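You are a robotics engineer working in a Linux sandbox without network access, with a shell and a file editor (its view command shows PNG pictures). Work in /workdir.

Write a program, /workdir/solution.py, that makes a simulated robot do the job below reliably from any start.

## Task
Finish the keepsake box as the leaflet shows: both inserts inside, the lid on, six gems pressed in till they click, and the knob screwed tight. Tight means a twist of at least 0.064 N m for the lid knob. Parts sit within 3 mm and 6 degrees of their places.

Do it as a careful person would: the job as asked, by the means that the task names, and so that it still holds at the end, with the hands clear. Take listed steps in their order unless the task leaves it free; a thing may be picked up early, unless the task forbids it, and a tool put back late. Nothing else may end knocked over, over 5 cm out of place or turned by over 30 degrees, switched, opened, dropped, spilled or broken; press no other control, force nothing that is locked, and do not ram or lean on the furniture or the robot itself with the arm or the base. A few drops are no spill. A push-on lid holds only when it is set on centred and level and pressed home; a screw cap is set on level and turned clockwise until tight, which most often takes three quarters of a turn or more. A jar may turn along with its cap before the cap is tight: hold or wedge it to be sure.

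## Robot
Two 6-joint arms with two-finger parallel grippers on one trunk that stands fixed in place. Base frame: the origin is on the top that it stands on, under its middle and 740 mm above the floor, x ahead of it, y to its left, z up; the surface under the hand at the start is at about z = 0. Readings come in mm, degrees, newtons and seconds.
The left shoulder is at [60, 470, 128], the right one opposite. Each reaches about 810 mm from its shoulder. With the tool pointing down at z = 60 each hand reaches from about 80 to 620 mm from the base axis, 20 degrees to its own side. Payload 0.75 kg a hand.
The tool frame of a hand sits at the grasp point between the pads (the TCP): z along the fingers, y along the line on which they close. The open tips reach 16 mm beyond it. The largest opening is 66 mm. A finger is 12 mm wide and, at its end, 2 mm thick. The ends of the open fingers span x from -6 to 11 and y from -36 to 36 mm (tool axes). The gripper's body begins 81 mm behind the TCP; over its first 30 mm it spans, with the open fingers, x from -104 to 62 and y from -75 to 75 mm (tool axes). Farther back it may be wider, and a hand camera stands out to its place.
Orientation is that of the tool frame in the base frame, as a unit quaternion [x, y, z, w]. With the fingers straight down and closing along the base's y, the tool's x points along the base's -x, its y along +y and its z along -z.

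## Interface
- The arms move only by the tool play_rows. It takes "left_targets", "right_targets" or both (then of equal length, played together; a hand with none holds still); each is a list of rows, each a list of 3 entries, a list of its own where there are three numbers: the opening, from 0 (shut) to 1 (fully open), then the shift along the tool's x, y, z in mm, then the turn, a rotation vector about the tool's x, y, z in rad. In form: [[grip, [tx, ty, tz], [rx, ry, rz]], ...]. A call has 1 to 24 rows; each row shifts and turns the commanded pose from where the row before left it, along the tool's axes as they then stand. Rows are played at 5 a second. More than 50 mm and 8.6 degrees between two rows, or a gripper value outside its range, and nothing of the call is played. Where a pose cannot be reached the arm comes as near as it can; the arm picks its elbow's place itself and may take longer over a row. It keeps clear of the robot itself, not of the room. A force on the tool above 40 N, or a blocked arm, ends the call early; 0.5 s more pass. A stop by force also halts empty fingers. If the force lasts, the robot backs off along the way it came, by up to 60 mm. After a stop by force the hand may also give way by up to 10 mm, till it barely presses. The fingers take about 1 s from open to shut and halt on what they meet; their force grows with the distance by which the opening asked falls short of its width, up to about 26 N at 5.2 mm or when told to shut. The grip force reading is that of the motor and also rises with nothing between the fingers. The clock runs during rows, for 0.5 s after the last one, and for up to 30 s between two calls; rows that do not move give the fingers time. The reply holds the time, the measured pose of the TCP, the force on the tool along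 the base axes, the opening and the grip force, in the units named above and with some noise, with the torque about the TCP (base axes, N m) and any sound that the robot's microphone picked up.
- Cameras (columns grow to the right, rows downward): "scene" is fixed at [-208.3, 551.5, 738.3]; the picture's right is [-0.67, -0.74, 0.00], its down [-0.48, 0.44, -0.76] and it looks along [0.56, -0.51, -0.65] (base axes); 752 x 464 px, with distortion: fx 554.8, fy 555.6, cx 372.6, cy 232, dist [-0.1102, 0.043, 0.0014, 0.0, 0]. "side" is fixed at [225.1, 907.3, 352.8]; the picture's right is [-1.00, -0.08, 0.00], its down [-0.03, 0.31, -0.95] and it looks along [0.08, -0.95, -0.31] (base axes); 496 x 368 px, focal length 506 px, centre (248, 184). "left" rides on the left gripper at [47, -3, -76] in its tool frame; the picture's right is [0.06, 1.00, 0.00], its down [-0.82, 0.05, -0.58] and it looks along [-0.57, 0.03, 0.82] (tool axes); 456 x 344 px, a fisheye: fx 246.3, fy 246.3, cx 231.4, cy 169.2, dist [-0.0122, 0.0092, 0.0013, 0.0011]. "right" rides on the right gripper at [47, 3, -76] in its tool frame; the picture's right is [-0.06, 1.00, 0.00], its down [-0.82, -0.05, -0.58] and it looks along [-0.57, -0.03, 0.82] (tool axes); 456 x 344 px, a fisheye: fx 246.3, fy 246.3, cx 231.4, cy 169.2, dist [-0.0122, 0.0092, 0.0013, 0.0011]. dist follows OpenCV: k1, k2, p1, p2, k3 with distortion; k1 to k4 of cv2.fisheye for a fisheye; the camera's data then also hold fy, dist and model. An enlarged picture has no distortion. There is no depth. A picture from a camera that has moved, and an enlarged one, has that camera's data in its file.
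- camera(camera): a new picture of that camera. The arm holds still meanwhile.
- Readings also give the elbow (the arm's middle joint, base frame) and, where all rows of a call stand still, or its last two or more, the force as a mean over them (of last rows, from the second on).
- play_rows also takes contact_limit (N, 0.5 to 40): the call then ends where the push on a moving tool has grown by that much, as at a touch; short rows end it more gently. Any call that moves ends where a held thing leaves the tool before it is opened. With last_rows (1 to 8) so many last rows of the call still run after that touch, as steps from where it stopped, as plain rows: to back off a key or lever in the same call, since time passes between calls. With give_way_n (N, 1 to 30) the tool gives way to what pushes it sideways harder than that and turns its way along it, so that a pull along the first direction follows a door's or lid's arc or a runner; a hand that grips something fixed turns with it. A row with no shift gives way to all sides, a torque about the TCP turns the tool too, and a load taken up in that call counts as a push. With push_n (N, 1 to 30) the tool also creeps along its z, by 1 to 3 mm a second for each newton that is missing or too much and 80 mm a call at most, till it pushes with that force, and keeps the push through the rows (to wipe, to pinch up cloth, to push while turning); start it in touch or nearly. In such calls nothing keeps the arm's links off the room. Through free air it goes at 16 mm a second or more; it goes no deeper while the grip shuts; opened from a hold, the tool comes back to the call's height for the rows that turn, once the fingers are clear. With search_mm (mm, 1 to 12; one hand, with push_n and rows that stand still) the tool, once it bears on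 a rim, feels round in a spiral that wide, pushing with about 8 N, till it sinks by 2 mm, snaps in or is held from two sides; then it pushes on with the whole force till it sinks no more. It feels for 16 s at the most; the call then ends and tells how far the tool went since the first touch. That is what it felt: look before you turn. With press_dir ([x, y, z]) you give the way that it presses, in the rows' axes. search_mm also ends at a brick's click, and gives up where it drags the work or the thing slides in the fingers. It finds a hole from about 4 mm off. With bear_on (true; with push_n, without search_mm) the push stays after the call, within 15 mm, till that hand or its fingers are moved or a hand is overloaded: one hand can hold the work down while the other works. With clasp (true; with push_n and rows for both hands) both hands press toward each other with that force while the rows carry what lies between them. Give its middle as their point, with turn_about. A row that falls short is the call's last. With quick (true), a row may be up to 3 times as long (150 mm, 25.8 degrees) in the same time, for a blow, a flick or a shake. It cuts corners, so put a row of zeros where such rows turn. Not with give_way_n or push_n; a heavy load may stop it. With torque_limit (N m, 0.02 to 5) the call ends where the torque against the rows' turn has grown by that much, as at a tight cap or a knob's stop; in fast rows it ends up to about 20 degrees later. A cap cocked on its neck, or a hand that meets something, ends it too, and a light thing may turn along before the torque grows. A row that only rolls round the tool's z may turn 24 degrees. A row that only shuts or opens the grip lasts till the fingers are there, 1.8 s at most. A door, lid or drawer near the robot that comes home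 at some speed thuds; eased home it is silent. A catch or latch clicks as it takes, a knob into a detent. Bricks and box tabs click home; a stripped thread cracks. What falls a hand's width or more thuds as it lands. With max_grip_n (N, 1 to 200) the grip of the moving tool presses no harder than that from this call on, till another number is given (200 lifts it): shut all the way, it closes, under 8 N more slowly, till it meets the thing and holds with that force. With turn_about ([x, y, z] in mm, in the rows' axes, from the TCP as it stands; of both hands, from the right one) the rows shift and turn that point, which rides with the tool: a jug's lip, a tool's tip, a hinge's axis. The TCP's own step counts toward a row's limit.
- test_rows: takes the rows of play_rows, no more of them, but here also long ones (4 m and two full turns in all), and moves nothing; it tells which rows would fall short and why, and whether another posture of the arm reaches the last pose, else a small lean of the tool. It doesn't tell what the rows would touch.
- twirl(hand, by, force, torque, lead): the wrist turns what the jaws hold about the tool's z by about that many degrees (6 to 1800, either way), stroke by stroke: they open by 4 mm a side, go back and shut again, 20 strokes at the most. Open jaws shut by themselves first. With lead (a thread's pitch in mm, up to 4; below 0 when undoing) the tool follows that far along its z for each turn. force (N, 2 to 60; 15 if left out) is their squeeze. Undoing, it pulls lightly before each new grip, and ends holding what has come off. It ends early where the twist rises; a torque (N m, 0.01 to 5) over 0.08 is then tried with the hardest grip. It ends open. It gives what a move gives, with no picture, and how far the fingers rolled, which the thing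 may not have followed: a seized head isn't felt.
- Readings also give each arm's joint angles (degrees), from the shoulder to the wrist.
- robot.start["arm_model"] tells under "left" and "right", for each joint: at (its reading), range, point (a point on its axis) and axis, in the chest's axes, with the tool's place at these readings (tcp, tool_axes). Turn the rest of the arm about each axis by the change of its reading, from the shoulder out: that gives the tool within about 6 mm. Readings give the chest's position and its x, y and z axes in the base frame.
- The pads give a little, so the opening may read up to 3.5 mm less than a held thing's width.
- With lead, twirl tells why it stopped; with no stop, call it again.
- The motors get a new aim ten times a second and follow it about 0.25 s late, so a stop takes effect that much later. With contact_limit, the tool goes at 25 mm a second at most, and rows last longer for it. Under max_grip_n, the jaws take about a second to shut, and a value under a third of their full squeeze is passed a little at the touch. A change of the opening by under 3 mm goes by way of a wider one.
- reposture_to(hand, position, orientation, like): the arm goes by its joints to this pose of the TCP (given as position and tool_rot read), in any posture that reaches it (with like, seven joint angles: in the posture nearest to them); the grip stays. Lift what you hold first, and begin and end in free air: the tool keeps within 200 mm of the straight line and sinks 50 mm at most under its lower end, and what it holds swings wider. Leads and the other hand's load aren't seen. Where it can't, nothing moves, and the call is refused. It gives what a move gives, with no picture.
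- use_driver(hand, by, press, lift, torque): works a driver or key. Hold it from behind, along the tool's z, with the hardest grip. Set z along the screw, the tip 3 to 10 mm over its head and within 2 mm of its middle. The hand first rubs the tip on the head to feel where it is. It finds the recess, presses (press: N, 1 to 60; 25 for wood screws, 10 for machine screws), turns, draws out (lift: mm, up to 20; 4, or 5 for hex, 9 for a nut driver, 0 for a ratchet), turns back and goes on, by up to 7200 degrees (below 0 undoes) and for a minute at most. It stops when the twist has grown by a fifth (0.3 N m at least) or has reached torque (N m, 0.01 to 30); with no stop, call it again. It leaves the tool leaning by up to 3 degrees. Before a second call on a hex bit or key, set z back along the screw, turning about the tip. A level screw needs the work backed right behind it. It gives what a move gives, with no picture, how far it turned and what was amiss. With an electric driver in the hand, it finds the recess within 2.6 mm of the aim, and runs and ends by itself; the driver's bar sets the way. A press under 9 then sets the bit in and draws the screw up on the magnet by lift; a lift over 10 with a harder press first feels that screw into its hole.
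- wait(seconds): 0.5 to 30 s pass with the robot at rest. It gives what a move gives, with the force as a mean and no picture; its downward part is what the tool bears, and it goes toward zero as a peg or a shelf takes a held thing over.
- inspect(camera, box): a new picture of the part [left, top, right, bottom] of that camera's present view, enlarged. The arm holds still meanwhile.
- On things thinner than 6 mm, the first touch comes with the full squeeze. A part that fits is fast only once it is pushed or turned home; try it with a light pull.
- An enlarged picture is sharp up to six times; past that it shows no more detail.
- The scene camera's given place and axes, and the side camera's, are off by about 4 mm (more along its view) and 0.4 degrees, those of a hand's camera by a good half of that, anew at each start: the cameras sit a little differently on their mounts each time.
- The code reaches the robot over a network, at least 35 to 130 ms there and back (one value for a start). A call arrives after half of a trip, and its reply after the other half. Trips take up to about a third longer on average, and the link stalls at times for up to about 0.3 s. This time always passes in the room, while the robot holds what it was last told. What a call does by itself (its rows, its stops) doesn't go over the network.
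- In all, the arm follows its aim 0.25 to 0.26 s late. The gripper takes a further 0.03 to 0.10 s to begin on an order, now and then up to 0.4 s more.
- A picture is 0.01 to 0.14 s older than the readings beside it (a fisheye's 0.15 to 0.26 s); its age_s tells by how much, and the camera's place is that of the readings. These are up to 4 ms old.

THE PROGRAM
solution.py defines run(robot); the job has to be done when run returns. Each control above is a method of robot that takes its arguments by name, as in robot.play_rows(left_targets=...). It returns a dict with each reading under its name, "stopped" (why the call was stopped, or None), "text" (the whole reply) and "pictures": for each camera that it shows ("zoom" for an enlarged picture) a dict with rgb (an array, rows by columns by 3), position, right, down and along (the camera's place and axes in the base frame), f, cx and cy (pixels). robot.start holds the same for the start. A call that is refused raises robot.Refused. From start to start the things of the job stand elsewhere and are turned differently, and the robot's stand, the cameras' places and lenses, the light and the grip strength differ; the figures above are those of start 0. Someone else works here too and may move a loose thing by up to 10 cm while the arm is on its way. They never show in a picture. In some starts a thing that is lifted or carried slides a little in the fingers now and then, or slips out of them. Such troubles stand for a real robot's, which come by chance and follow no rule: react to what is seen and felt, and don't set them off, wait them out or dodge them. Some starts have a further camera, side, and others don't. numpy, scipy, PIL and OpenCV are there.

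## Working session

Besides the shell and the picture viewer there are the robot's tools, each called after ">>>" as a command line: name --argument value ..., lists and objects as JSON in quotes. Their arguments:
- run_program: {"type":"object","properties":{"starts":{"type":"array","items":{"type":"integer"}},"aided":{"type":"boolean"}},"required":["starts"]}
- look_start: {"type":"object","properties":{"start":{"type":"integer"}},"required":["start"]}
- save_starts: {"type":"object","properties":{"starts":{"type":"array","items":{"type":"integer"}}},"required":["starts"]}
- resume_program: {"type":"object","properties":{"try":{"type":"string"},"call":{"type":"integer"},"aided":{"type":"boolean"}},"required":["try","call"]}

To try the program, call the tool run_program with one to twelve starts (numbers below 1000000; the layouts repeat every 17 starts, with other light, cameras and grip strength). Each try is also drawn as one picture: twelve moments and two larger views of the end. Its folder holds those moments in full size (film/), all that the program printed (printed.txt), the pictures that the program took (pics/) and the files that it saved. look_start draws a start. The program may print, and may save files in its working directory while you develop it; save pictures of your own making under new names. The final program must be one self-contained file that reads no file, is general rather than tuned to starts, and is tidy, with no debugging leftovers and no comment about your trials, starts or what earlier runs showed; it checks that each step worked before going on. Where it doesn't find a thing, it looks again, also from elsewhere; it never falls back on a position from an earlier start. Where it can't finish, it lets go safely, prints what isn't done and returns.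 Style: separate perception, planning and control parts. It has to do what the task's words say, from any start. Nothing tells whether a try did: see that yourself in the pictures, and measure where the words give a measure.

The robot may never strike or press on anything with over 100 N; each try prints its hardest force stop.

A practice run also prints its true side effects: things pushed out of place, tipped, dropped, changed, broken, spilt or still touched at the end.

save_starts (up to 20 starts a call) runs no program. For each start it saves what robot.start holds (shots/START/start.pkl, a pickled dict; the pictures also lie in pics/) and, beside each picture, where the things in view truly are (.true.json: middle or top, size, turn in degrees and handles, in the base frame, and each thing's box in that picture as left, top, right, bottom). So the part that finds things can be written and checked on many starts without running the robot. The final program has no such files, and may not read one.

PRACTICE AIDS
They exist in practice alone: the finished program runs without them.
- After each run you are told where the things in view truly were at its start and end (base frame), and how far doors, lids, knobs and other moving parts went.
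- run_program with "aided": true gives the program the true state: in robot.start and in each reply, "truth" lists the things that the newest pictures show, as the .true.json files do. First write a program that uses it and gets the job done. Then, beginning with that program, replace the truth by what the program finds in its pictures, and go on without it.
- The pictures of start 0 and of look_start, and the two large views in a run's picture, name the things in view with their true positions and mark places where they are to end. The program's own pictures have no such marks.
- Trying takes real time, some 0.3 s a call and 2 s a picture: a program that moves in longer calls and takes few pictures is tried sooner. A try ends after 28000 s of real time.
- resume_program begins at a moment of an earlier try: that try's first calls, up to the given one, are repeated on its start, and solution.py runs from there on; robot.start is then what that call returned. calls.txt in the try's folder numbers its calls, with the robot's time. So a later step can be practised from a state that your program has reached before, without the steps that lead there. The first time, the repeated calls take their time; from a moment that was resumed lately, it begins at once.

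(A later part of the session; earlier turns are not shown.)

```bash
cd /workdir; ls; wc -l src/*.py
```

```text
dev.py
e1.py
e2.py
e3.py
e4.py
e5.py
exp_head.py
mkexp.sh
mont.py
pics
plot.py
runs
shots
solution.py
src
start0
t1.py
t10.py
t11.py
t12.py
t13.py
t14.py
t15.py
t16.py
t17.py
t18.py
t19.py
t2.py
t20.py
t21.py
t22.py
t3.py
t4.py
t5.py
t6.py
t7.py
t8.py
t9.py
v
   65 src/a_geom.py
   78 src/b_kin.py
  223 src/d_view.py
  176 src/e_parts.py
   73 src/f_calib.py
  615 total
```

```bash
cd /workdir; cat src/a_geom.py src/b_kin.py src/d_view.py
```

```text
import cv2
import numpy as np
from scipy import ndimage
from scipy.optimize import least_squares
from scipy.spatial import ConvexHull
from scipy.spatial.transform import Rotation

# ======================================================================================
# Geometry: poses are 4x4 matrices, lengths are mm, angles are degrees unless said so
# ======================================================================================

UP = np.array([0.0, 0.0, 1.0])


def pose(rotation=np.eye(3), position=(0, 0, 0)):
    matrix = np.eye(4)
    matrix[:3, :3], matrix[:3, 3] = rotation, position
    return matrix


def shift(x, y, z):
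    return pose(position=(x, y, z))


def turn(axis, degrees):
    i, j = {"x": (1, 2), "y": (2, 0), "z": (0, 1)}[axis]
    c, s = np.cos(np.radians(degrees)), np.sin(np.radians(degrees))
    matrix = np.eye(4)
    matrix[i, i], matrix[i, j], matrix[j, i], matrix[j, j] = c, -s, s, c
    return matrix


def inverse(matrix):
    return pose(matrix[:3, :3].T, -matrix[:3, :3].T @ matrix[:3, 3])


def apply(matrix, points):
    return np.asarray(points, float) @ matrix[:3, :3].T + matrix[:3, 3]


def unit(vectors):
    return vectors / np.maximum(np.linalg.norm(vectors, axis=-1, keepdims=True), 1e-9)


def nudged(matrix, step):
    """The pose shifted by step[:3] and turned about its own origin by step[3:] (rad, outer axes)."""
    return pose(cv2.Rodrigues(np.array(step[3:], float))[0] @ matrix[:3, :3], matrix[:3, 3] + step[:3])


def difference(to, start):
    """The step with which nudged() takes start to the other pose."""
    spin = Rotation.from_matrix(to[:3, :3] @ start[:3, :3].T).as_rotvec()
    return np.r_[to[:3, 3] - start[:3, 3], spin]


def yaw_of(matrix):
    return np.degrees(np.arctan2(matrix[1, 0] - matrix[0, 1], matrix[0, 0] + matrix[1, 1]))


def tilt_of(matrix):
    return np.degrees(np.arccos(np.clip(matrix[2, 2], -1, 1)))


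def wrapped(degrees, period=360.0):
    return (degrees + period / 2) % period - period / 2


class Kinematics:
    """One arm: waist, shoulder, elbow, forearm roll, wrist pitch and wrist roll, and its hand camera.

    Joint angles are those that the motors read; offsets tells by how much the true ones differ.
    """

    READINGS = [0, 1, 3, 4, 5, 6]

    def __init__(self, start, side):
        model = start["arm_model"][side]
        points = np.array(model["point"]) + np.array(start["chest position"])
        mirror = -1.0 if side == "left" else 1.0
        self.signs = np.array([mirror, 1, 1, mirror, 1, mirror])
        limits = np.array(model["range"])[self.READINGS] * self.signs[:, None]
        self.low, self.high = limits.min(axis=1), limits.max(axis=1)
        self.shoulder = points[1]
        upper, heading = points[3] - points[1], np.radians(mirror * model["at"][0])
        outward = upper[0] * np.cos(heading) + upper[1] * np.sin(heading)
        self.crook = np.degrees(np.arctan2(outward, upper[2])) - model["at"][1]
        self.upper, self.fore = np.linalg.norm(upper), np.linalg.norm(points[5] - points[3])
        self.hand = np.linalg.norm(np.array(model["tcp"]) - np.array(model["point"][5]))
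        self.offsets = np.zeros(6)
        axes = [(-0.06 * mirror, 0.9982, 0), (-0.8166, -0.0492 * mirror, -0.5751), (-0.574, -0.0343 * mirror, 0.8181)]
        self.mount = pose(Rotation.from_matrix(np.transpose(axes)).as_matrix(), (47, 2.8 * mirror, -75.6))

    def from_readings(self, angles):
        return np.array(angles)[self.READINGS] * self.signs

    def frames(self, q):
        """The frames at the waist, shoulder, elbow, forearm, wrist and TCP."""
        q = q + self.offsets
        waist = shift(*self.shoulder) @ turn("z", q[0])
        shoulder = waist @ turn("y", q[1] + self.crook - 90)
        elbow = shoulder @ shift(self.upper, 0, 0) @ turn("y", q[2] - self.crook)
        forearm = elbow @ shift(self.fore, 0, 0) @ turn("x", q[3])
        wrist = forearm @ turn("y", q[4])
        tool = wrist @ shift(self.hand, 0, 0) @ turn("y", 90) @ turn("z", q[5])
        return waist, shoulder, elbow, forearm, wrist, tool

    def tool(self, q):
        return self.frames(q)[-1]

    def jacobian(self, q, point):
        """Motion (mm, rad) of a point that rides with the tool, for one degree of each joint."""
        frames = self.frames(q)
        axes = np.array([frame[:3, k] for frame, k in zip(frames, (2, 1, 1, 0, 1, 2))])
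        arms = point - np.array([frame[:3, 3] for frame in frames])
        return np.radians(np.hstack([np.cross(axes, arms), axes])).T

    def wrist(self, tool):
        """The way from the shoulder to the wrist."""
        return tool[:3, 3] - self.hand * tool[:3, 2] - self.shoulder

    def solve(self, tool, near=None):
        """Joint angles for a tool pose (elbow up), or None if it is out of reach."""
        wrist = self.wrist(tool)
        span = np.linalg.norm(wrist)
        bend = (span ** 2 - self.upper ** 2 - self.fore ** 2) / (2 * self.upper * self.fore)
        if abs(bend) >= 1:
            return None
        bend = np.arccos(bend)
        rise = np.arcsin(wrist[2] / span) + np.arctan2(self.fore * np.sin(bend), self.upper + self.fore * np.cos(bend))
        q = np.zeros(6)
        q[:3] = np.degrees([np.arctan2(wrist[1], wrist[0]), np.pi / 2 - rise, bend]) + [0, -self.crook, self.crook]
        forearm = turn("z", q[0]) @ turn("y", q[1] + q[2] - 90)
        local = forearm[:3, :3].T @ tool[:3, :3] @ turn("y", -90)[:3, :3]
        q[3:] = np.degrees([np.arctan2(local[1, 0], -local[2, 0]), np.arccos(np.clip(local[0, 0], -1, 1)),
                            np.arctan2(local[0, 1], local[0, 2])])
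        q -= self.offsets
        if near is not None:
            q[5] = near[5] + wrapped(q[5] - near[5])
        return q

    def room(self, q):
        """Degrees left to the nearest joint limit."""
        return min((q - self.low).min(), (self.high - q).min())


# ======================================================================================
# Perception: cameras, and fitting a part's outline to the edges in pictures
# ======================================================================================

class View:
    """A picture together with its lens and the best known pose of its camera."""

    def __init__(self, picture, camera=None):
        self.rgb = picture["rgb"].astype(np.float32)
        self.size = np.array(self.rgb.shape[1::-1])
        self.camera = given_camera(picture) if camera is None else camera
        self.focal = np.array([picture["f"], picture.get("fy", picture["f"])])
        self.centre = np.array([picture["cx"], picture["cy"]]) - 0.5
        self.lens, self.dist = picture.get("model"), np.array(picture.get("dist", [0.0] * 5), float)
        self.screens = []

    @property
    def eye(self):
        return self.camera[:3, 3]

    def pixels(self, points):
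        local = apply(inverse(self.camera), np.atleast_2d(points))
        k = self.dist
        if self.lens == "fisheye":
            radius = np.maximum(np.hypot(local[:, 0], local[:, 1]), 1e-9)
            angle = np.arctan2(radius, local[:, 2])
            flat = local[:, :2] * (angle * np.polyval([k[3], k[2], k[1], k[0], 1], angle ** 2) / radius)[:, None]
        else:
            flat = local[:, :2] / np.maximum(local[:, 2:], 1e-3)
            if self.lens:
                x, y = flat.T
                r2 = np.minimum(x * x + y * y, 3.0)
                flat = flat * np.polyval([k[4], k[1], k[0], 1], r2)[:, None] + np.c_[
                    2 * k[2] * x * y + k[3] * (r2 + 2 * x * x), k[2] * (r2 + 2 * y * y) + 2 * k[3] * x * y]
        return flat * self.focal + self.centre

    def rays(self, pixels):
        flat = ((np.atleast_2d(pixels) - self.centre) / self.focal).reshape(-1, 1, 2)
        if self.lens == "fisheye":
            flat = cv2.fisheye.undistortPoints(flat, np.eye(3), self.dist[:4])
        elif self.lens:
            flat = cv2.undistortPoints(flat, np.eye(3), self.dist)
        return unit(np.c_[flat.reshape(-1, 2), np.ones(len(flat))]) @ self.camera[:3, :3].T

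    def on_level(self, pixels, height):
        """Where the rays through these pixels meet a level plane."""
        rays = self.rays(pixels)
        return self.eye + rays * ((height - self.eye[2]) / np.minimum(rays[:, 2], -1e-3))[:, None]

    def scale(self, point):
        """Pixels per mm at a point."""
        return self.focal[0] / np.linalg.norm(point - self.eye)

    def shows(self, pixels, margin=0):
        return ((pixels >= margin) & (pixels <= self.size - 1 - margin)).all(axis=-1)

    def sees(self, points, screens=()):
        """Which points lie in the picture and behind none of the screens, given as (solid, pose)."""
        seen = self.shows(self.pixels(points), 3)
        for solid, place in [*self.screens, *screens]:
            back = inverse(place)
            seen &= ~solid.crossed(apply(back, self.eye), apply(back, points), grow=0.6)
        return seen

    def colours(self, pixels):
        pixels = pixels.astype(np.float32)
        return cv2.remap(self.rgb, pixels[..., 0], pixels[..., 1], cv2.INTER_LINEAR, borderMode=cv2.BORDER_REPLICATE)


def given_camera(picture):
    axes = np.column_stack([picture["right"], picture["down"], picture["along"]])
    return pose(Rotation.from_matrix(axes).as_matrix(), picture["position"])


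class Solid:
    """A convex piece of a part or of the hand."""

    def __init__(self, vertices):
        hull = ConvexHull(vertices)
        self.vertices = np.asarray(vertices, float)[hull.vertices]
        self.planes = np.unique(hull.equations.round(5), axis=0)
        self.middle = self.vertices.mean(axis=0)

    def outline(self, eye, spacing):
        """Points on the silhouette seen from the eye, with its direction (clockwise in a picture)."""
        along = unit(self.middle - eye)
        right = unit(np.cross(along, np.eye(3)[np.argmin(np.abs(along))]))
        local = (self.vertices - eye) @ np.c_[right, np.cross(along, right), along]
        flat = local[:, :2] / np.maximum(local[:, 2:], 1.0) * np.linalg.norm(self.middle - eye)
        order = cv2.convexHull(flat.astype(np.float32), returnPoints=False).ravel()
        return along_polygon(self.vertices[order], flat[order], spacing)

    def crossed(self, eye, points, grow=0.0, beyond=False):
        """Whether the sight line to each point (or on past it) passes through this solid."""
        room = -(self.planes[:, :3] @ eye + self.planes[:, 3] - grow)
        rate = (points - eye) @ self.planes[:, :3].T
        meets = room / np.where(np.abs(rate) < 1e-9, 1e-9, rate)
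        enter = np.where(rate < 0, meets, 0).max(axis=1)
        leave = np.where(rate >= 0, meets, np.inf).min(axis=1)
        return enter < (leave if beyond else np.minimum(leave, 1.0))


def along_polygon(corners, flat, spacing):
    sides = np.roll(corners, -1, axis=0) - corners
    lengths = np.maximum(np.linalg.norm(np.roll(flat, -1, axis=0) - flat, axis=1), 1e-9)
    ends = np.cumsum(lengths)
    count = max(int(ends[-1] / spacing), 12)
    marks = (np.arange(count) + 0.5) * ends[-1] / count
    side = np.searchsorted(ends, marks)
    share = 1 - (ends[side] - marks) / lengths[side]
    return corners[side] + sides[side] * share[:, None], unit(sides[side])


def block(x, y, z):
    """A cuboid from its ranges along the three axes."""
    return Solid(np.array([(a, b, c) for a in x for b in y for c in z], float))


def tint(rgb, weights):
    """How strongly colours lean the way of the weights; it hardly changes with the light."""
    return np.log(rgb + 12.0) @ np.asarray(weights, np.float32)


class Edges:
    """The visible outline of a shape in some views, with the colours on a line across each of its points.

    slope: pixels by which each point moves outward with the pose; clarity: how clearly the shape's
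    tint falls off at each offset from -reach to reach.
    """

    def __init__(self, views, shape, place, search, screens=()):
        self.reach = int(np.clip(search * max(view.scale(place[:3, 3]) for view in views), 3, 70))
        steps = np.arange(-self.reach - 4, self.reach + 5, dtype=float)
        slopes, colours, levels = [np.zeros((0, 6))], [np.zeros((0, len(steps), 3))], [np.zeros((0, len(steps)))]
        for view in views:
            spacing = max(3.0 / view.scale(place[:3, 3]), shape.spacing)
            for points, directions, weights in shape.contours(apply(inverse(place), view.eye), spacing):
                points, directions = apply(place, points), directions @ place[:3, :3].T
                seen = view.sees(points, screens)
                if not seen.any():
                    continue
                points, pixels = points[seen], view.pixels(points[seen])
                motion = np.stack([view.pixels(points + 0.01 * axis) - pixels for axis in np.eye(3)], axis=2) / 0.01
                along = unit(np.einsum("nij,nj->ni", motion, directions[seen]))
                normals = along[:, ::-1] * [1, -1]
                slope = np.einsum("ni,nij->nj", normals, motion)
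                lines = pixels[:, None] + steps[None, :, None] * normals[:, None]
                slopes.append(np.hstack([slope, np.cross(points - place[:3, 3], slope)]))
                colours.append(sum(view.colours(lines + k * along[:, None]) for k in (-1, 0, 1)) / 3)
                levels.append(tint(colours[-1], weights))
        self.slope, self.colours = np.concatenate(slopes), np.concatenate(colours)
        level = np.concatenate(levels)
        level = (level[:, :-2] + level[:, 1:-1] + level[:, 2:]) / 3
        self.fall = level[:, 1:-5] - level[:, 5:-1]
        self.clarity = np.clip((self.fall - 0.04) / 0.10, 0, 1)

    def offsets(self):
        """For each point, the offset of the best edge near it, and that edge's clarity."""
        steps, rows = np.arange(-self.reach, self.reach + 1), np.arange(len(self.slope))
        best = np.argmax(self.fall * np.exp(-0.5 * (steps / (1.2 * self.reach)) ** 2), axis=1)
        window = self.colours[rows[:, None], best[:, None] + np.arange(1, 8)]
        contrast = window[:, :1] - window[:, -1:]
        share = ((window - window[:, -1:]) * contrast).sum(-1) / ((contrast ** 2).sum(-1) + 1.0)
        return steps[best] - 3.5 + np.clip(share, 0, 1).sum(axis=1), self.clarity[rows, best]

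    def best_step(self, stiffness):
        """Tries a grid of pose changes, along the three ways in which the outline may move most."""
        root = np.linalg.cholesky(np.linalg.inv(stiffness))
        _, gains, ways = np.linalg.svd(self.slope @ root / np.sqrt(len(self.slope) / 2), full_matrices=False)
        cell = max(self.reach / 10, 1.0)
        counts = np.minimum(2.5 * gains[:3], self.reach) // cell
        grid = np.stack(np.meshgrid(*[np.arange(-n, n + 1) * cell / (g + 1e-9) for n, g in zip(counts, gains)]), -1)
        grid = grid.reshape(-1, 3)
        steps = grid @ ways[:3] @ root.T
        strength = ndimage.maximum_filter1d(np.sqrt(np.clip(self.fall - 0.03, 0, 0.4)), 2 * int(cell / 2) + 1, axis=1)
        strength = np.pad(strength, ((0, 0), (1, 1)))
        rows = np.arange(0, len(self.slope), 1 + len(self.slope) // 400)
        places = np.clip(np.rint(self.slope[rows] @ steps.T) + self.reach + 1, 0, 2 * self.reach + 2).astype(int)
        score = strength[rows[:, None], places].mean(axis=0) * (1 - 0.015 * (grid ** 2).sum(axis=1))
        return steps[np.argmax(score)]


def edge_weights(errors, clarity, tolerance):
    """Inverse variances of edge offsets; those far beyond the tolerance count for next to nothing."""
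    return clarity / (1 + (errors / tolerance) ** 2) ** 2 / (3 * tolerance ** 2)


class Fit:
    """A pose, the share of the visible outline that lies on edges there, its length, and how it fixes the pose."""

    def __init__(self, place, support=0.0, count=0, information=np.zeros((6, 6))):
        self.place, self.support, self.count, self.information = place, support, count, information


def stiffness_of(spread, axes=np.eye(3)):
    """The inverse covariance of a pose that is known to so many mm and degrees, along and about the axes."""
    both = np.kron(np.eye(2), axes[:3, :3])
    return both @ np.diag(1 / np.r_[spread[:3], np.radians(spread[3:])] ** 2) @ both.T


def fit_outline(views, shape, guess, spread, screens=(), axes=np.eye(3)):
    """Moves a shape, within about the spread of the guess, till its outline lies on the edges in the views."""
    stiffness, search = stiffness_of(spread, axes), 2.5 * max(spread[:3])
    edges = Edges(views, shape, guess, search, screens)
    if len(edges.slope) < 12:
        return Fit(guess)
    place, settled = nudged(guess, edges.best_step(stiffness)), 0
    search = min(search / 3, 2 + search / 8)
    while settled < 3:
        edges = Edges(views, shape, place, search, screens)
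        offset, clarity = edges.offsets()
        step, drift = np.zeros(6), difference(guess, place)
        for width in (0.6, 0.4, 0.3, 0.2):
            weight = edge_weights(offset - edges.slope @ step, clarity, max(width * edges.reach, 0.9))
            information = (edges.slope * weight[:, None]).T @ edges.slope
            step = np.linalg.solve(information + stiffness, edges.slope.T @ (weight * offset) + stiffness @ drift)
        place = nudged(place, step)
        settled += edges.reach <= 3
        search *= 0.65
    support = (clarity * np.exp(-0.5 * ((offset - edges.slope @ step) / 1.3) ** 2)).sum()
    return Fit(place, support / max(len(offset), 1), len(offset), information)
```

```bash
cd /workdir; cat src/e_parts.py src/f_calib.py exp_head.py dev.py mkexp.sh; cat e5.py
```

```text
# ======================================================================================
# Perception: the parts. Each has its origin in the middle of its foot, x along its length
# ======================================================================================

BROWN, DARK, CREAM, MAUVE = (0.7, -0.1, -0.6), (-0.1, -0.2, -0.3), (-0.5, 0.9, 0.2), (0.0, -0.8, 0.8)
GOLD, PINK, TEAL, PURPLE = (0.4, 0.3, -0.7), (0.7, -1.0, 0.3), (-0.7, 0.4, 0.3), (0.1, -0.9, 0.7)


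class Shape:
    """A part as a union of convex solids of one colour."""

    def __init__(self, solids, colour, spacing=0.0):
        self.solids, self.colour, self.spacing = solids, colour, spacing
        self.vertices = np.vstack([solid.vertices for solid in solids])

    def contours(self, eye, spacing):
        points, directions = [], []
        for solid in self.solids:
            rim, along = solid.outline(eye, spacing)
            free = np.ones(len(rim), bool)
            for other in self.solids:
                if other is not solid:
                    free &= ~other.crossed(eye, rim, grow=-0.05, beyond=True)
            points.append(rim[free])
            directions.append(along[free])
        return [(np.vstack(points), np.vstack(directions), self.colour)]


def flat_outline(corners, height, spacing, eye):
    """Points round a level polygon (corners anticlockwise from above), clockwise in a picture."""
    corners = np.asarray(corners, float)[::-1]
    return along_polygon(np.c_[corners, np.full(len(corners), height)], corners, spacing)


def rectangle(x, y):
    return [(x[0], y[0]), (x[1], y[0]), (x[1], y[1]), (x[0], y[1])]


class Tray(Shape):
    """A cuboid that is open on top, where its inside looks darker than its rim."""

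    def __init__(self, size, wall, colour):
        x, y = size[0] / 2, size[1] / 2
        super().__init__([block((-x, x), (-y, y), (0, size[2]))], colour, 2.0)
        self.mouth, self.height = rectangle((wall - x, x - wall), (wall - y, y - wall)), size[2]

    def contours(self, eye, spacing):
        return super().contours(eye, spacing) + [(*flat_outline(self.mouth, self.height, spacing, eye), DARK)]


def ellipse(x, y, count=32):
    angles = np.arange(count) * 2 * np.pi / count
    return np.c_[x * np.cos(angles), y * np.sin(angles)]


def octagon(half, cut):
    near = half - cut
    return np.array([(half, -near), (half, near), (near, half), (-near, half),
                     (-half, near), (-half, -near), (-near, -half), (near, -half)])


def stack(*levels):
    """The convex solid round level outlines, each given with its height."""
    return Solid(np.vstack([np.c_[corners, np.full(len(corners), z)] for corners, z in levels]))


def inside(corners, points):
    sides = np.roll(corners, -1, axis=0) - corners
    reach = points[:, None] - corners
    return (sides[:, 0] * reach[..., 1] - sides[:, 1] * reach[..., 0] >= 0).all(axis=1)


class Bezel(Shape):
    """A gold ring on the lid with a chamfered mouth; grown(d) is its outline, d mm outside the bore."""

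    def __init__(self, grown, at, foot, height, wall, chamfer):
        top = foot + height
        super().__init__([stack((grown(wall) + at, foot), (grown(wall) + at, top))], GOLD)
        self.bore = [(grown(0) + at, foot), (grown(0) + at, top - chamfer), (grown(chamfer) + at, top)]

    def contours(self, eye, spacing):
        points, directions = [], []
        for corners, z in self.bore:
            rim, along = flat_outline(corners, z, spacing, eye)
            seen = np.ones(len(rim), bool)
            for other, level in self.bore:
                if level != z:
                    seen &= inside(other, (eye + (rim - eye) * (level - eye[2]) / (z - eye[2]))[:, :2])
            points.append(rim[seen])
            directions.append(along[seen])
        return super().contours(eye, spacing) + [(np.vstack(points), np.vstack(directions), -np.array(GOLD))]


class Group:
    """Shapes that belong together; each may hide the outline of the others."""

    def __init__(self, base, fittings, spacing):
        self.base, self.fittings, self.spacing = base, fittings, spacing
        self.solids = [solid for shape in [base] + fittings for solid in shape.solids]
        self.vertices = np.vstack([solid.vertices for solid in self.solids])

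    def contours(self, eye, spacing):
        result = []
        for shape in [self.base] + self.fittings:
            for points, directions, colour in shape.contours(eye, max(spacing, shape.spacing)):
                free = np.ones(len(points), bool)
                for other in self.fittings:
                    if other is not shape:
                        free &= ~other.solids[0].crossed(eye, points, grow=0.5, beyond=True)
                result.append((points[free], directions[free], colour))
        return result


def dome(x, y):
    """A gem with an upright elliptic wall and a rounded crown."""
    crown = [(ellipse(x * np.cos(t), y * np.cos(t)), 8.5 + 4.5 * np.sin(t)) for t in np.radians([0, 20, 40, 60, 80])]
    return stack((ellipse(x - 0.5, y - 0.5), 0), (ellipse(x, y), 0.5), *crown)


def lid_shape():
    top, foot, bevel = LID_TOP, LID_PLUG, 0.5
    full, small = rectangle((-105, 105), (-29, 29)), rectangle((bevel - 105, 105 - bevel), (bevel - 29, 29 - bevel))
    slab = Shape([stack((small, foot), (full, foot + bevel), (full, top - bevel), (small, top))], CREAM, 2.5)
    bores = {"oval": lambda d: ellipse(8.55 + d, 14.1 + d), "square": lambda d: octagon(8.37 + d, 2.35 + 0.586 * d),
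             "round": lambda d: ellipse(8 + d, 8 + d)}
    return Group(slab, [Bezel(bore, np.array([end * BEZEL_AT[cut], 0]), top, BEZEL_HEIGHT, 1.8, 1.2)
                        for cut, bore in bores.items() for end in (-1, 1)], 1.0)


def ring_insert_shape():
    levels = [(0, 0, 0), (0, 0, 10), (0.85, 1, 20), (4.4, 4.4, 24)]
    return Shape([stack(*[(rectangle((x - 48, 48 - x), (y - 23, 23 - y)), z) for x, y, z in levels])], PINK, 1.5)


def knob_shape():
    def lathed(*profile):
        return stack(*[(ellipse(r, r), z) for r, z in profile])
    return Shape([lathed((7.9, 0), (6.4, 11.6)), lathed((7, 11.6), (11.8, 18), (11.8, 25), (9, 29))], GOLD)


def finger(*levels):
    """The finger on the +y side of a shut hand, from its half widths, and y, at heights above its tip."""
    return Solid(apply(TIPS, [(x * side, y, -back) for side in (-1, 1) for x, y, back in levels]))


class Fingertips(Shape):
    """The ends of both fingers at an opening, in the tool frame."""

    def __init__(self, width):
        end = finger((5.2, 0, 0), (5.2, 1.3, 0), (15.2, 3, 30), (12.8, 11.4, 30)).vertices + [0, width / 2, 0]
        super().__init__([Solid(end * [1, side, 1]) for side in (-1, 1)], DARK)

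    def contours(self, eye, spacing):
        return [(points[points[:, 2] > -5], along[points[:, 2] > -5], colour)
                for points, along, colour in super().contours(eye, spacing)]


TIPS = shift(3, 0, 16)
FINGER = finger((5.2, 0, 0), (5.2, 1.6, 0), (15.2, 1.5, 30), (13.2, 11.4, 30), (29, 4, 72), (25, 27, 72))
LID_PLUG, LID_TOP, BEZEL_HEIGHT = 5.0, 13.7, 3.75
BEZEL_AT = {"oval": 36.2, "square": 62.3, "round": 87.4}
BOARD = Shape([block((-356, 356), (-146, 146), (-0.1, 0))], MAUVE, 6.0)
BOX = Tray((210, 58, 40), 5.0, BROWN)
LID = lid_shape()
RING_INSERT = ring_insert_shape()
EARRING_INSERT = Tray((96, 46, 22), 2.8, TEAL)
OVAL = Shape([dome(13.5, 8)], PINK)
SQUARE = Shape([stack((octagon(8, 1.9), 0), (octagon(8, 1.9), 8.5), (octagon(5.1, 1.4), 13))], TEAL)
ROUND = Shape([dome(7.5, 7.5)], PURPLE)
KNOB = knob_shape()


def fingers(tool, width):
    return [(FINGER, tool @ TIPS @ turn("z", angle) @ shift(0, width / 2, 0) @ inverse(TIPS)) for angle in (0, 180)]


# ======================================================================================
# Perception: where the hands and their cameras truly are
# ======================================================================================

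OFFSET_SPREAD = np.array([0.8, 0.8, 1.0, 1.5, 2.5, 3.0])
JOINT_PLAY = np.array([0.1, 0.1, 0.1, 0.15, 0.15, 0.2])
BOARD_TOP = 8.0


class HandView(View):
    """A picture of a hand camera, posed by the joint readings and the present calibration."""

    def __init__(self, picture, model, q, width):
        super().__init__(picture)
        self.picture, self.model, self.q, self.width = picture, model, q, width
        self.refresh()

    def refresh(self):
        self.tool = self.model.tool(self.q)
        self.camera = self.tool @ self.model.mount
        self.screens = fingers(self.tool, self.width)


def calibrate_mount(model, views):
    """Finds where the camera sits on the hand from the open fingertips in its pictures."""
    tips = Fingertips(np.mean([view.width for view in views]))
    fit = fit_outline([View(view.picture, model.mount) for view in views], tips, np.eye(4), [3, 3, 3, 0.1, 0.1, 0.1])
    if fit.support > 0.5:
        model.mount = inverse(fit.place) @ model.mount
    for view in views:
        view.refresh()


def calibrate_joints(views, landmarks, millimetres, degrees):
    """Refines the joint offsets, and the level landmarks' x, y and turn, so that all views agree on them.

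    The views may be off by about so many millimetres and degrees beforehand.
    """
    models = list(dict.fromkeys(view.model for view in views))
    first = 6 * len(models)
    stiffness = np.diag(1 / np.r_[np.tile(OFFSET_SPREAD, len(models)), np.tile([50, 50, 0.2], len(landmarks))] ** 2)
    sightings = []
    for view in views:
        for k, landmark in enumerate(landmarks):
            spread = [millimetres, millimetres, millimetres / 2, degrees, degrees, degrees]
            fit = fit_outline([view], landmark.shape, landmark.place, spread)
            if fit.support > 0.5 and fit.count > 40:
                jacobian = view.model.jacobian(view.q, landmark.place[:3, 3])
                effect = np.zeros((6, len(stiffness)))
                effect[:, 6 * models.index(view.model) + np.arange(6)] = -jacobian
                effect[[0, 1, 5], first + 3 * k + np.arange(3)] = 1
                play = (jacobian * JOINT_PLAY ** 2) @ jacobian.T
                weight = np.linalg.solve(np.eye(6) + fit.information @ play / 3, fit.information / 3)
                sightings.append((effect, weight, difference(fit.place, landmark.place)))
    drift = -np.r_[np.ravel([model.offsets for model in models]), np.zeros(3 * len(landmarks))]
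    step = np.zeros(len(stiffness))
    for patience in (1e6, 200, 50, 25, 25):
        information, pull = stiffness.copy(), stiffness @ drift
        for effect, weight, seen in sightings:
            error = seen - effect @ step
            trusted = effect.T @ weight / (1 + error @ weight @ error / patience)
            information += trusted @ effect
            pull += trusted @ seen
        step = np.linalg.solve(information, pull)
    for model, change in zip(models, step[:first].reshape(-1, 6)):
        model.offsets = model.offsets + change
    for landmark, (x, y, angle) in zip(landmarks, step[first:].reshape(-1, 3)):
        landmark.place = nudged(landmark.place, np.array([x, y, 0, 0, 0, angle]))
    for view in views:
        view.refresh()
    return [round((seen-effect@step)@weight@(seen-effect@step)) for effect,weight,seen in sightings]
import pickle
LOG=[]
class XArm:
    D=np.array([0.4,0.6,-0.6,0.35,0.35,0.5])
    def __init__(s,robot,side):
        s.robot=robot;s.side=side;s.k=Kinematics(robot.start,side);s.read(robot.start);s.cq=s.q.copy();s.grip=1.0
        s.M=s.k.mount;s.v0=View(robot.start['pictures'][side])
    def read(s,r):
        s.T=pose(Rotation.from_quat(r[s.side+'_tool_rot']).as_matrix(),r[s.side+'_position']);s.last=r
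        s.q=s.k.solve(s.T,near=s.k.from_readings(r[s.side+'_joint angles']))
    def play(s,qs,tag='',**kw):
        rows=[];T=s.k.tool(s.cq)
        for q in qs:
            N=s.k.tool(q);d=inverse(T)@N;T=N
            rows.append([s.grip,[float(x) for x in d[:3,3]],[float(x) for x in Rotation.from_matrix(d[:3,:3]).as_rotvec()]])
        for i in range(0,len(rows),24):
            r=s.robot.play_rows(**{s.side+'_targets':rows[i:i+24]},**kw)
            if r['stopped']: break
        s.cq=np.array(qs[-1]);s.read(r)
        LOG.append(dict(tag=tag,side=s.side,cq=s.cq,q=s.q,r={k:v for k,v in r.items() if k!='pictures'}))
        if r['stopped']: s.cq=s.q.copy();print('stopped',tag,r['stopped'])
        return r
    def path(s,T,step=30):
        q1=s.k.solve(T)
        assert q1 is not None and s.k.room(q1)>0,(T,q1)
        T0=s.k.tool(s.cq)
        n=max(1,int(np.ceil(np.linalg.norm(T[:3,3]-T0[:3,3])/step)),int(np.ceil((np.abs(q1-s.cq)[[0,3,4,5]].sum())/7)))
        qs=[]
        for t in np.arange(1,n+1)/n:
            ql=s.cq+t*(q1-s.cq);W=s.k.tool(ql);W[:3,3]=T0[:3,3]+t*(T[:3,3]-T0[:3,3])
            q=s.k.solve(W,near=ql);qs.append(ql if q is None else q)
        return qs
    def ok(s,T):
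        q=s.k.solve(T);return q is not None and s.k.room(q)>8 and q[2]>32
    def goto(s,T,still=0,tag='m',**kw):
        qs=s.path(T);return s.play(qs+qs[-1:]*still,tag,**kw)
    def dither(s,q,tag='d'):
        return s.play([q+s.D*a*(-1)**n for n,a in enumerate(np.linspace(3,0,11))]+[q,q],tag)
    def pic(s,tag,box=None,cam=None,**extra):
        cam=cam or s.side
        r=s.robot.camera(camera=cam) if box is None else s.robot.inspect(camera=cam,box=[int(x) for x in box])
        LOG.append(dict(tag=tag,side=s.side,cq=s.cq,q=s.q,r=r,pic=True,last={k:v for k,v in s.last.items() if k!='pictures'},**extra))
        return r
    def zoom(s,X,tag,pad=20,cam=None,**extra):
        if cam is None: s.v0.camera=s.T@s.M;v=s.v0
        else: v=View(s.robot.start['pictures'][cam])
        uv=v.pixels(X)
        b=[*np.clip(uv.min(0)-pad,0,v.size-10),*np.clip(uv.max(0)+pad,10,v.size)]
        return s.pic(tag,b,cam,**extra)
def down(p,yaw=0,tilt=0,roll=0):
    return shift(*p)@turn('z',yaw)@turn('y',180+tilt)@turn('x',roll)
def corners(t):
    c=np.array(t['centre']);s=np.array(t['size'])/2
    return np.array([c+turn('z',t['yaw'])[:3,:3]@(s*[a,b,d]) for a in(-1,1) for b in (-1,1) for d in (-1,1)])
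def truth(r):
    T={}
    for t in r['truth']: T.setdefault(t['name'],[]).append(t)
    return T
def run(robot):
    try: main(robot)
    finally: pickle.dump((robot.start,LOG),open('log.pkl','wb'))
import glob,sys,pickle,json,os
for _f in sorted(glob.glob('/workdir/src/[a-y]_*.py')):
    exec(compile(open(_f).read(),_f,'exec'),globals())
np.set_printoptions(precision=2,suppress=True,linewidth=170)
def start(s): return pickle.load(open(f'/workdir/shots/{s}/start.pkl','rb'))
def readpose(r,s): return pose(Rotation.from_quat(r[s+'_tool_rot']).as_matrix(),r[s+'_position'])
from mont import mont
def draw(view,shape,place,im=None,col=(0,255,0),screens=(),up=1):
    if im is None:
        im=np.ascontiguousarray(view.rgb[:,:,::-1].astype(np.uint8))
        if up!=1: im=cv2.resize(im,None,fx=up,fy=up,interpolation=cv2.INTER_CUBIC)
    eye=apply(inverse(place),view.eye)
    for pts,d,w in shape.contours(eye,5/view.scale(place[:3,3])/up):
        if not len(pts): continue
        P=apply(place,pts);keep=view.sees(P,screens)
        for u,v in (view.pixels(P)[keep]+0.5)*up-0.5:
            if 0<=u<im.shape[1]-1 and 0<=v<im.shape[0]-1: im[int(round(v)),int(round(u))]=col
    return im
S9=[23,25,26,28,30,31,33,18]
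def log9(s): return pickle.load(open(f'/workdir/runs/009_start{s}/log.pkl','rb'))
def picof(e): return list(e['r']['pictures'].values())[0]

def handviews(s):
    st,L=log9(s);M={side:Kinematics(st,side) for side in('left','right')};V=[]
    for e in L:
        if e.get('pic'):
            v=HandView(picof(e),M[e['side']],e['q'],e['last'][e['side']+'_grip_width']);v.tag=e['tag'];v.thing=e.get('thing');v.side=e['side'];V.append(v)
    return st,M,V,L[-1]['things']
#!/bin/bash
cat /workdir/src/[a-e]_*.py /workdir/exp_head.py $1 > /workdir/solution.py
def main(robot):
    arms=[XArm(robot,'left'),XArm(robot,'right')]
    rng=np.random.default_rng(1)
    box=truth(robot.start)['keepsake box'][0];c=np.array(box['centre'])
    arms[1].goto(down([260,-400,230]))
    for A,s in zip(arms,(1,-1)):
        n=0
        while n<36:
            p=np.array([rng.uniform(180,420),s*rng.uniform(0,330),rng.uniform(130,260)])
            T=down(p,rng.uniform(-180,180),rng.choice([0,0,15,-15]))
            if not A.ok(T): continue
            A.v0.camera=T@A.M;A.v0.screens=fingers(T,66)
            if A.v0.sees(corners(box)).sum()<5: continue
            A.goto(T,still=2);n+=1
            A.pic('cal')
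            if n%3==0: A.dither(A.cq);A.pic('cald')
        A.goto(down([280,s*200,200]))
        A.goto(down([260,s*400,230]))
```

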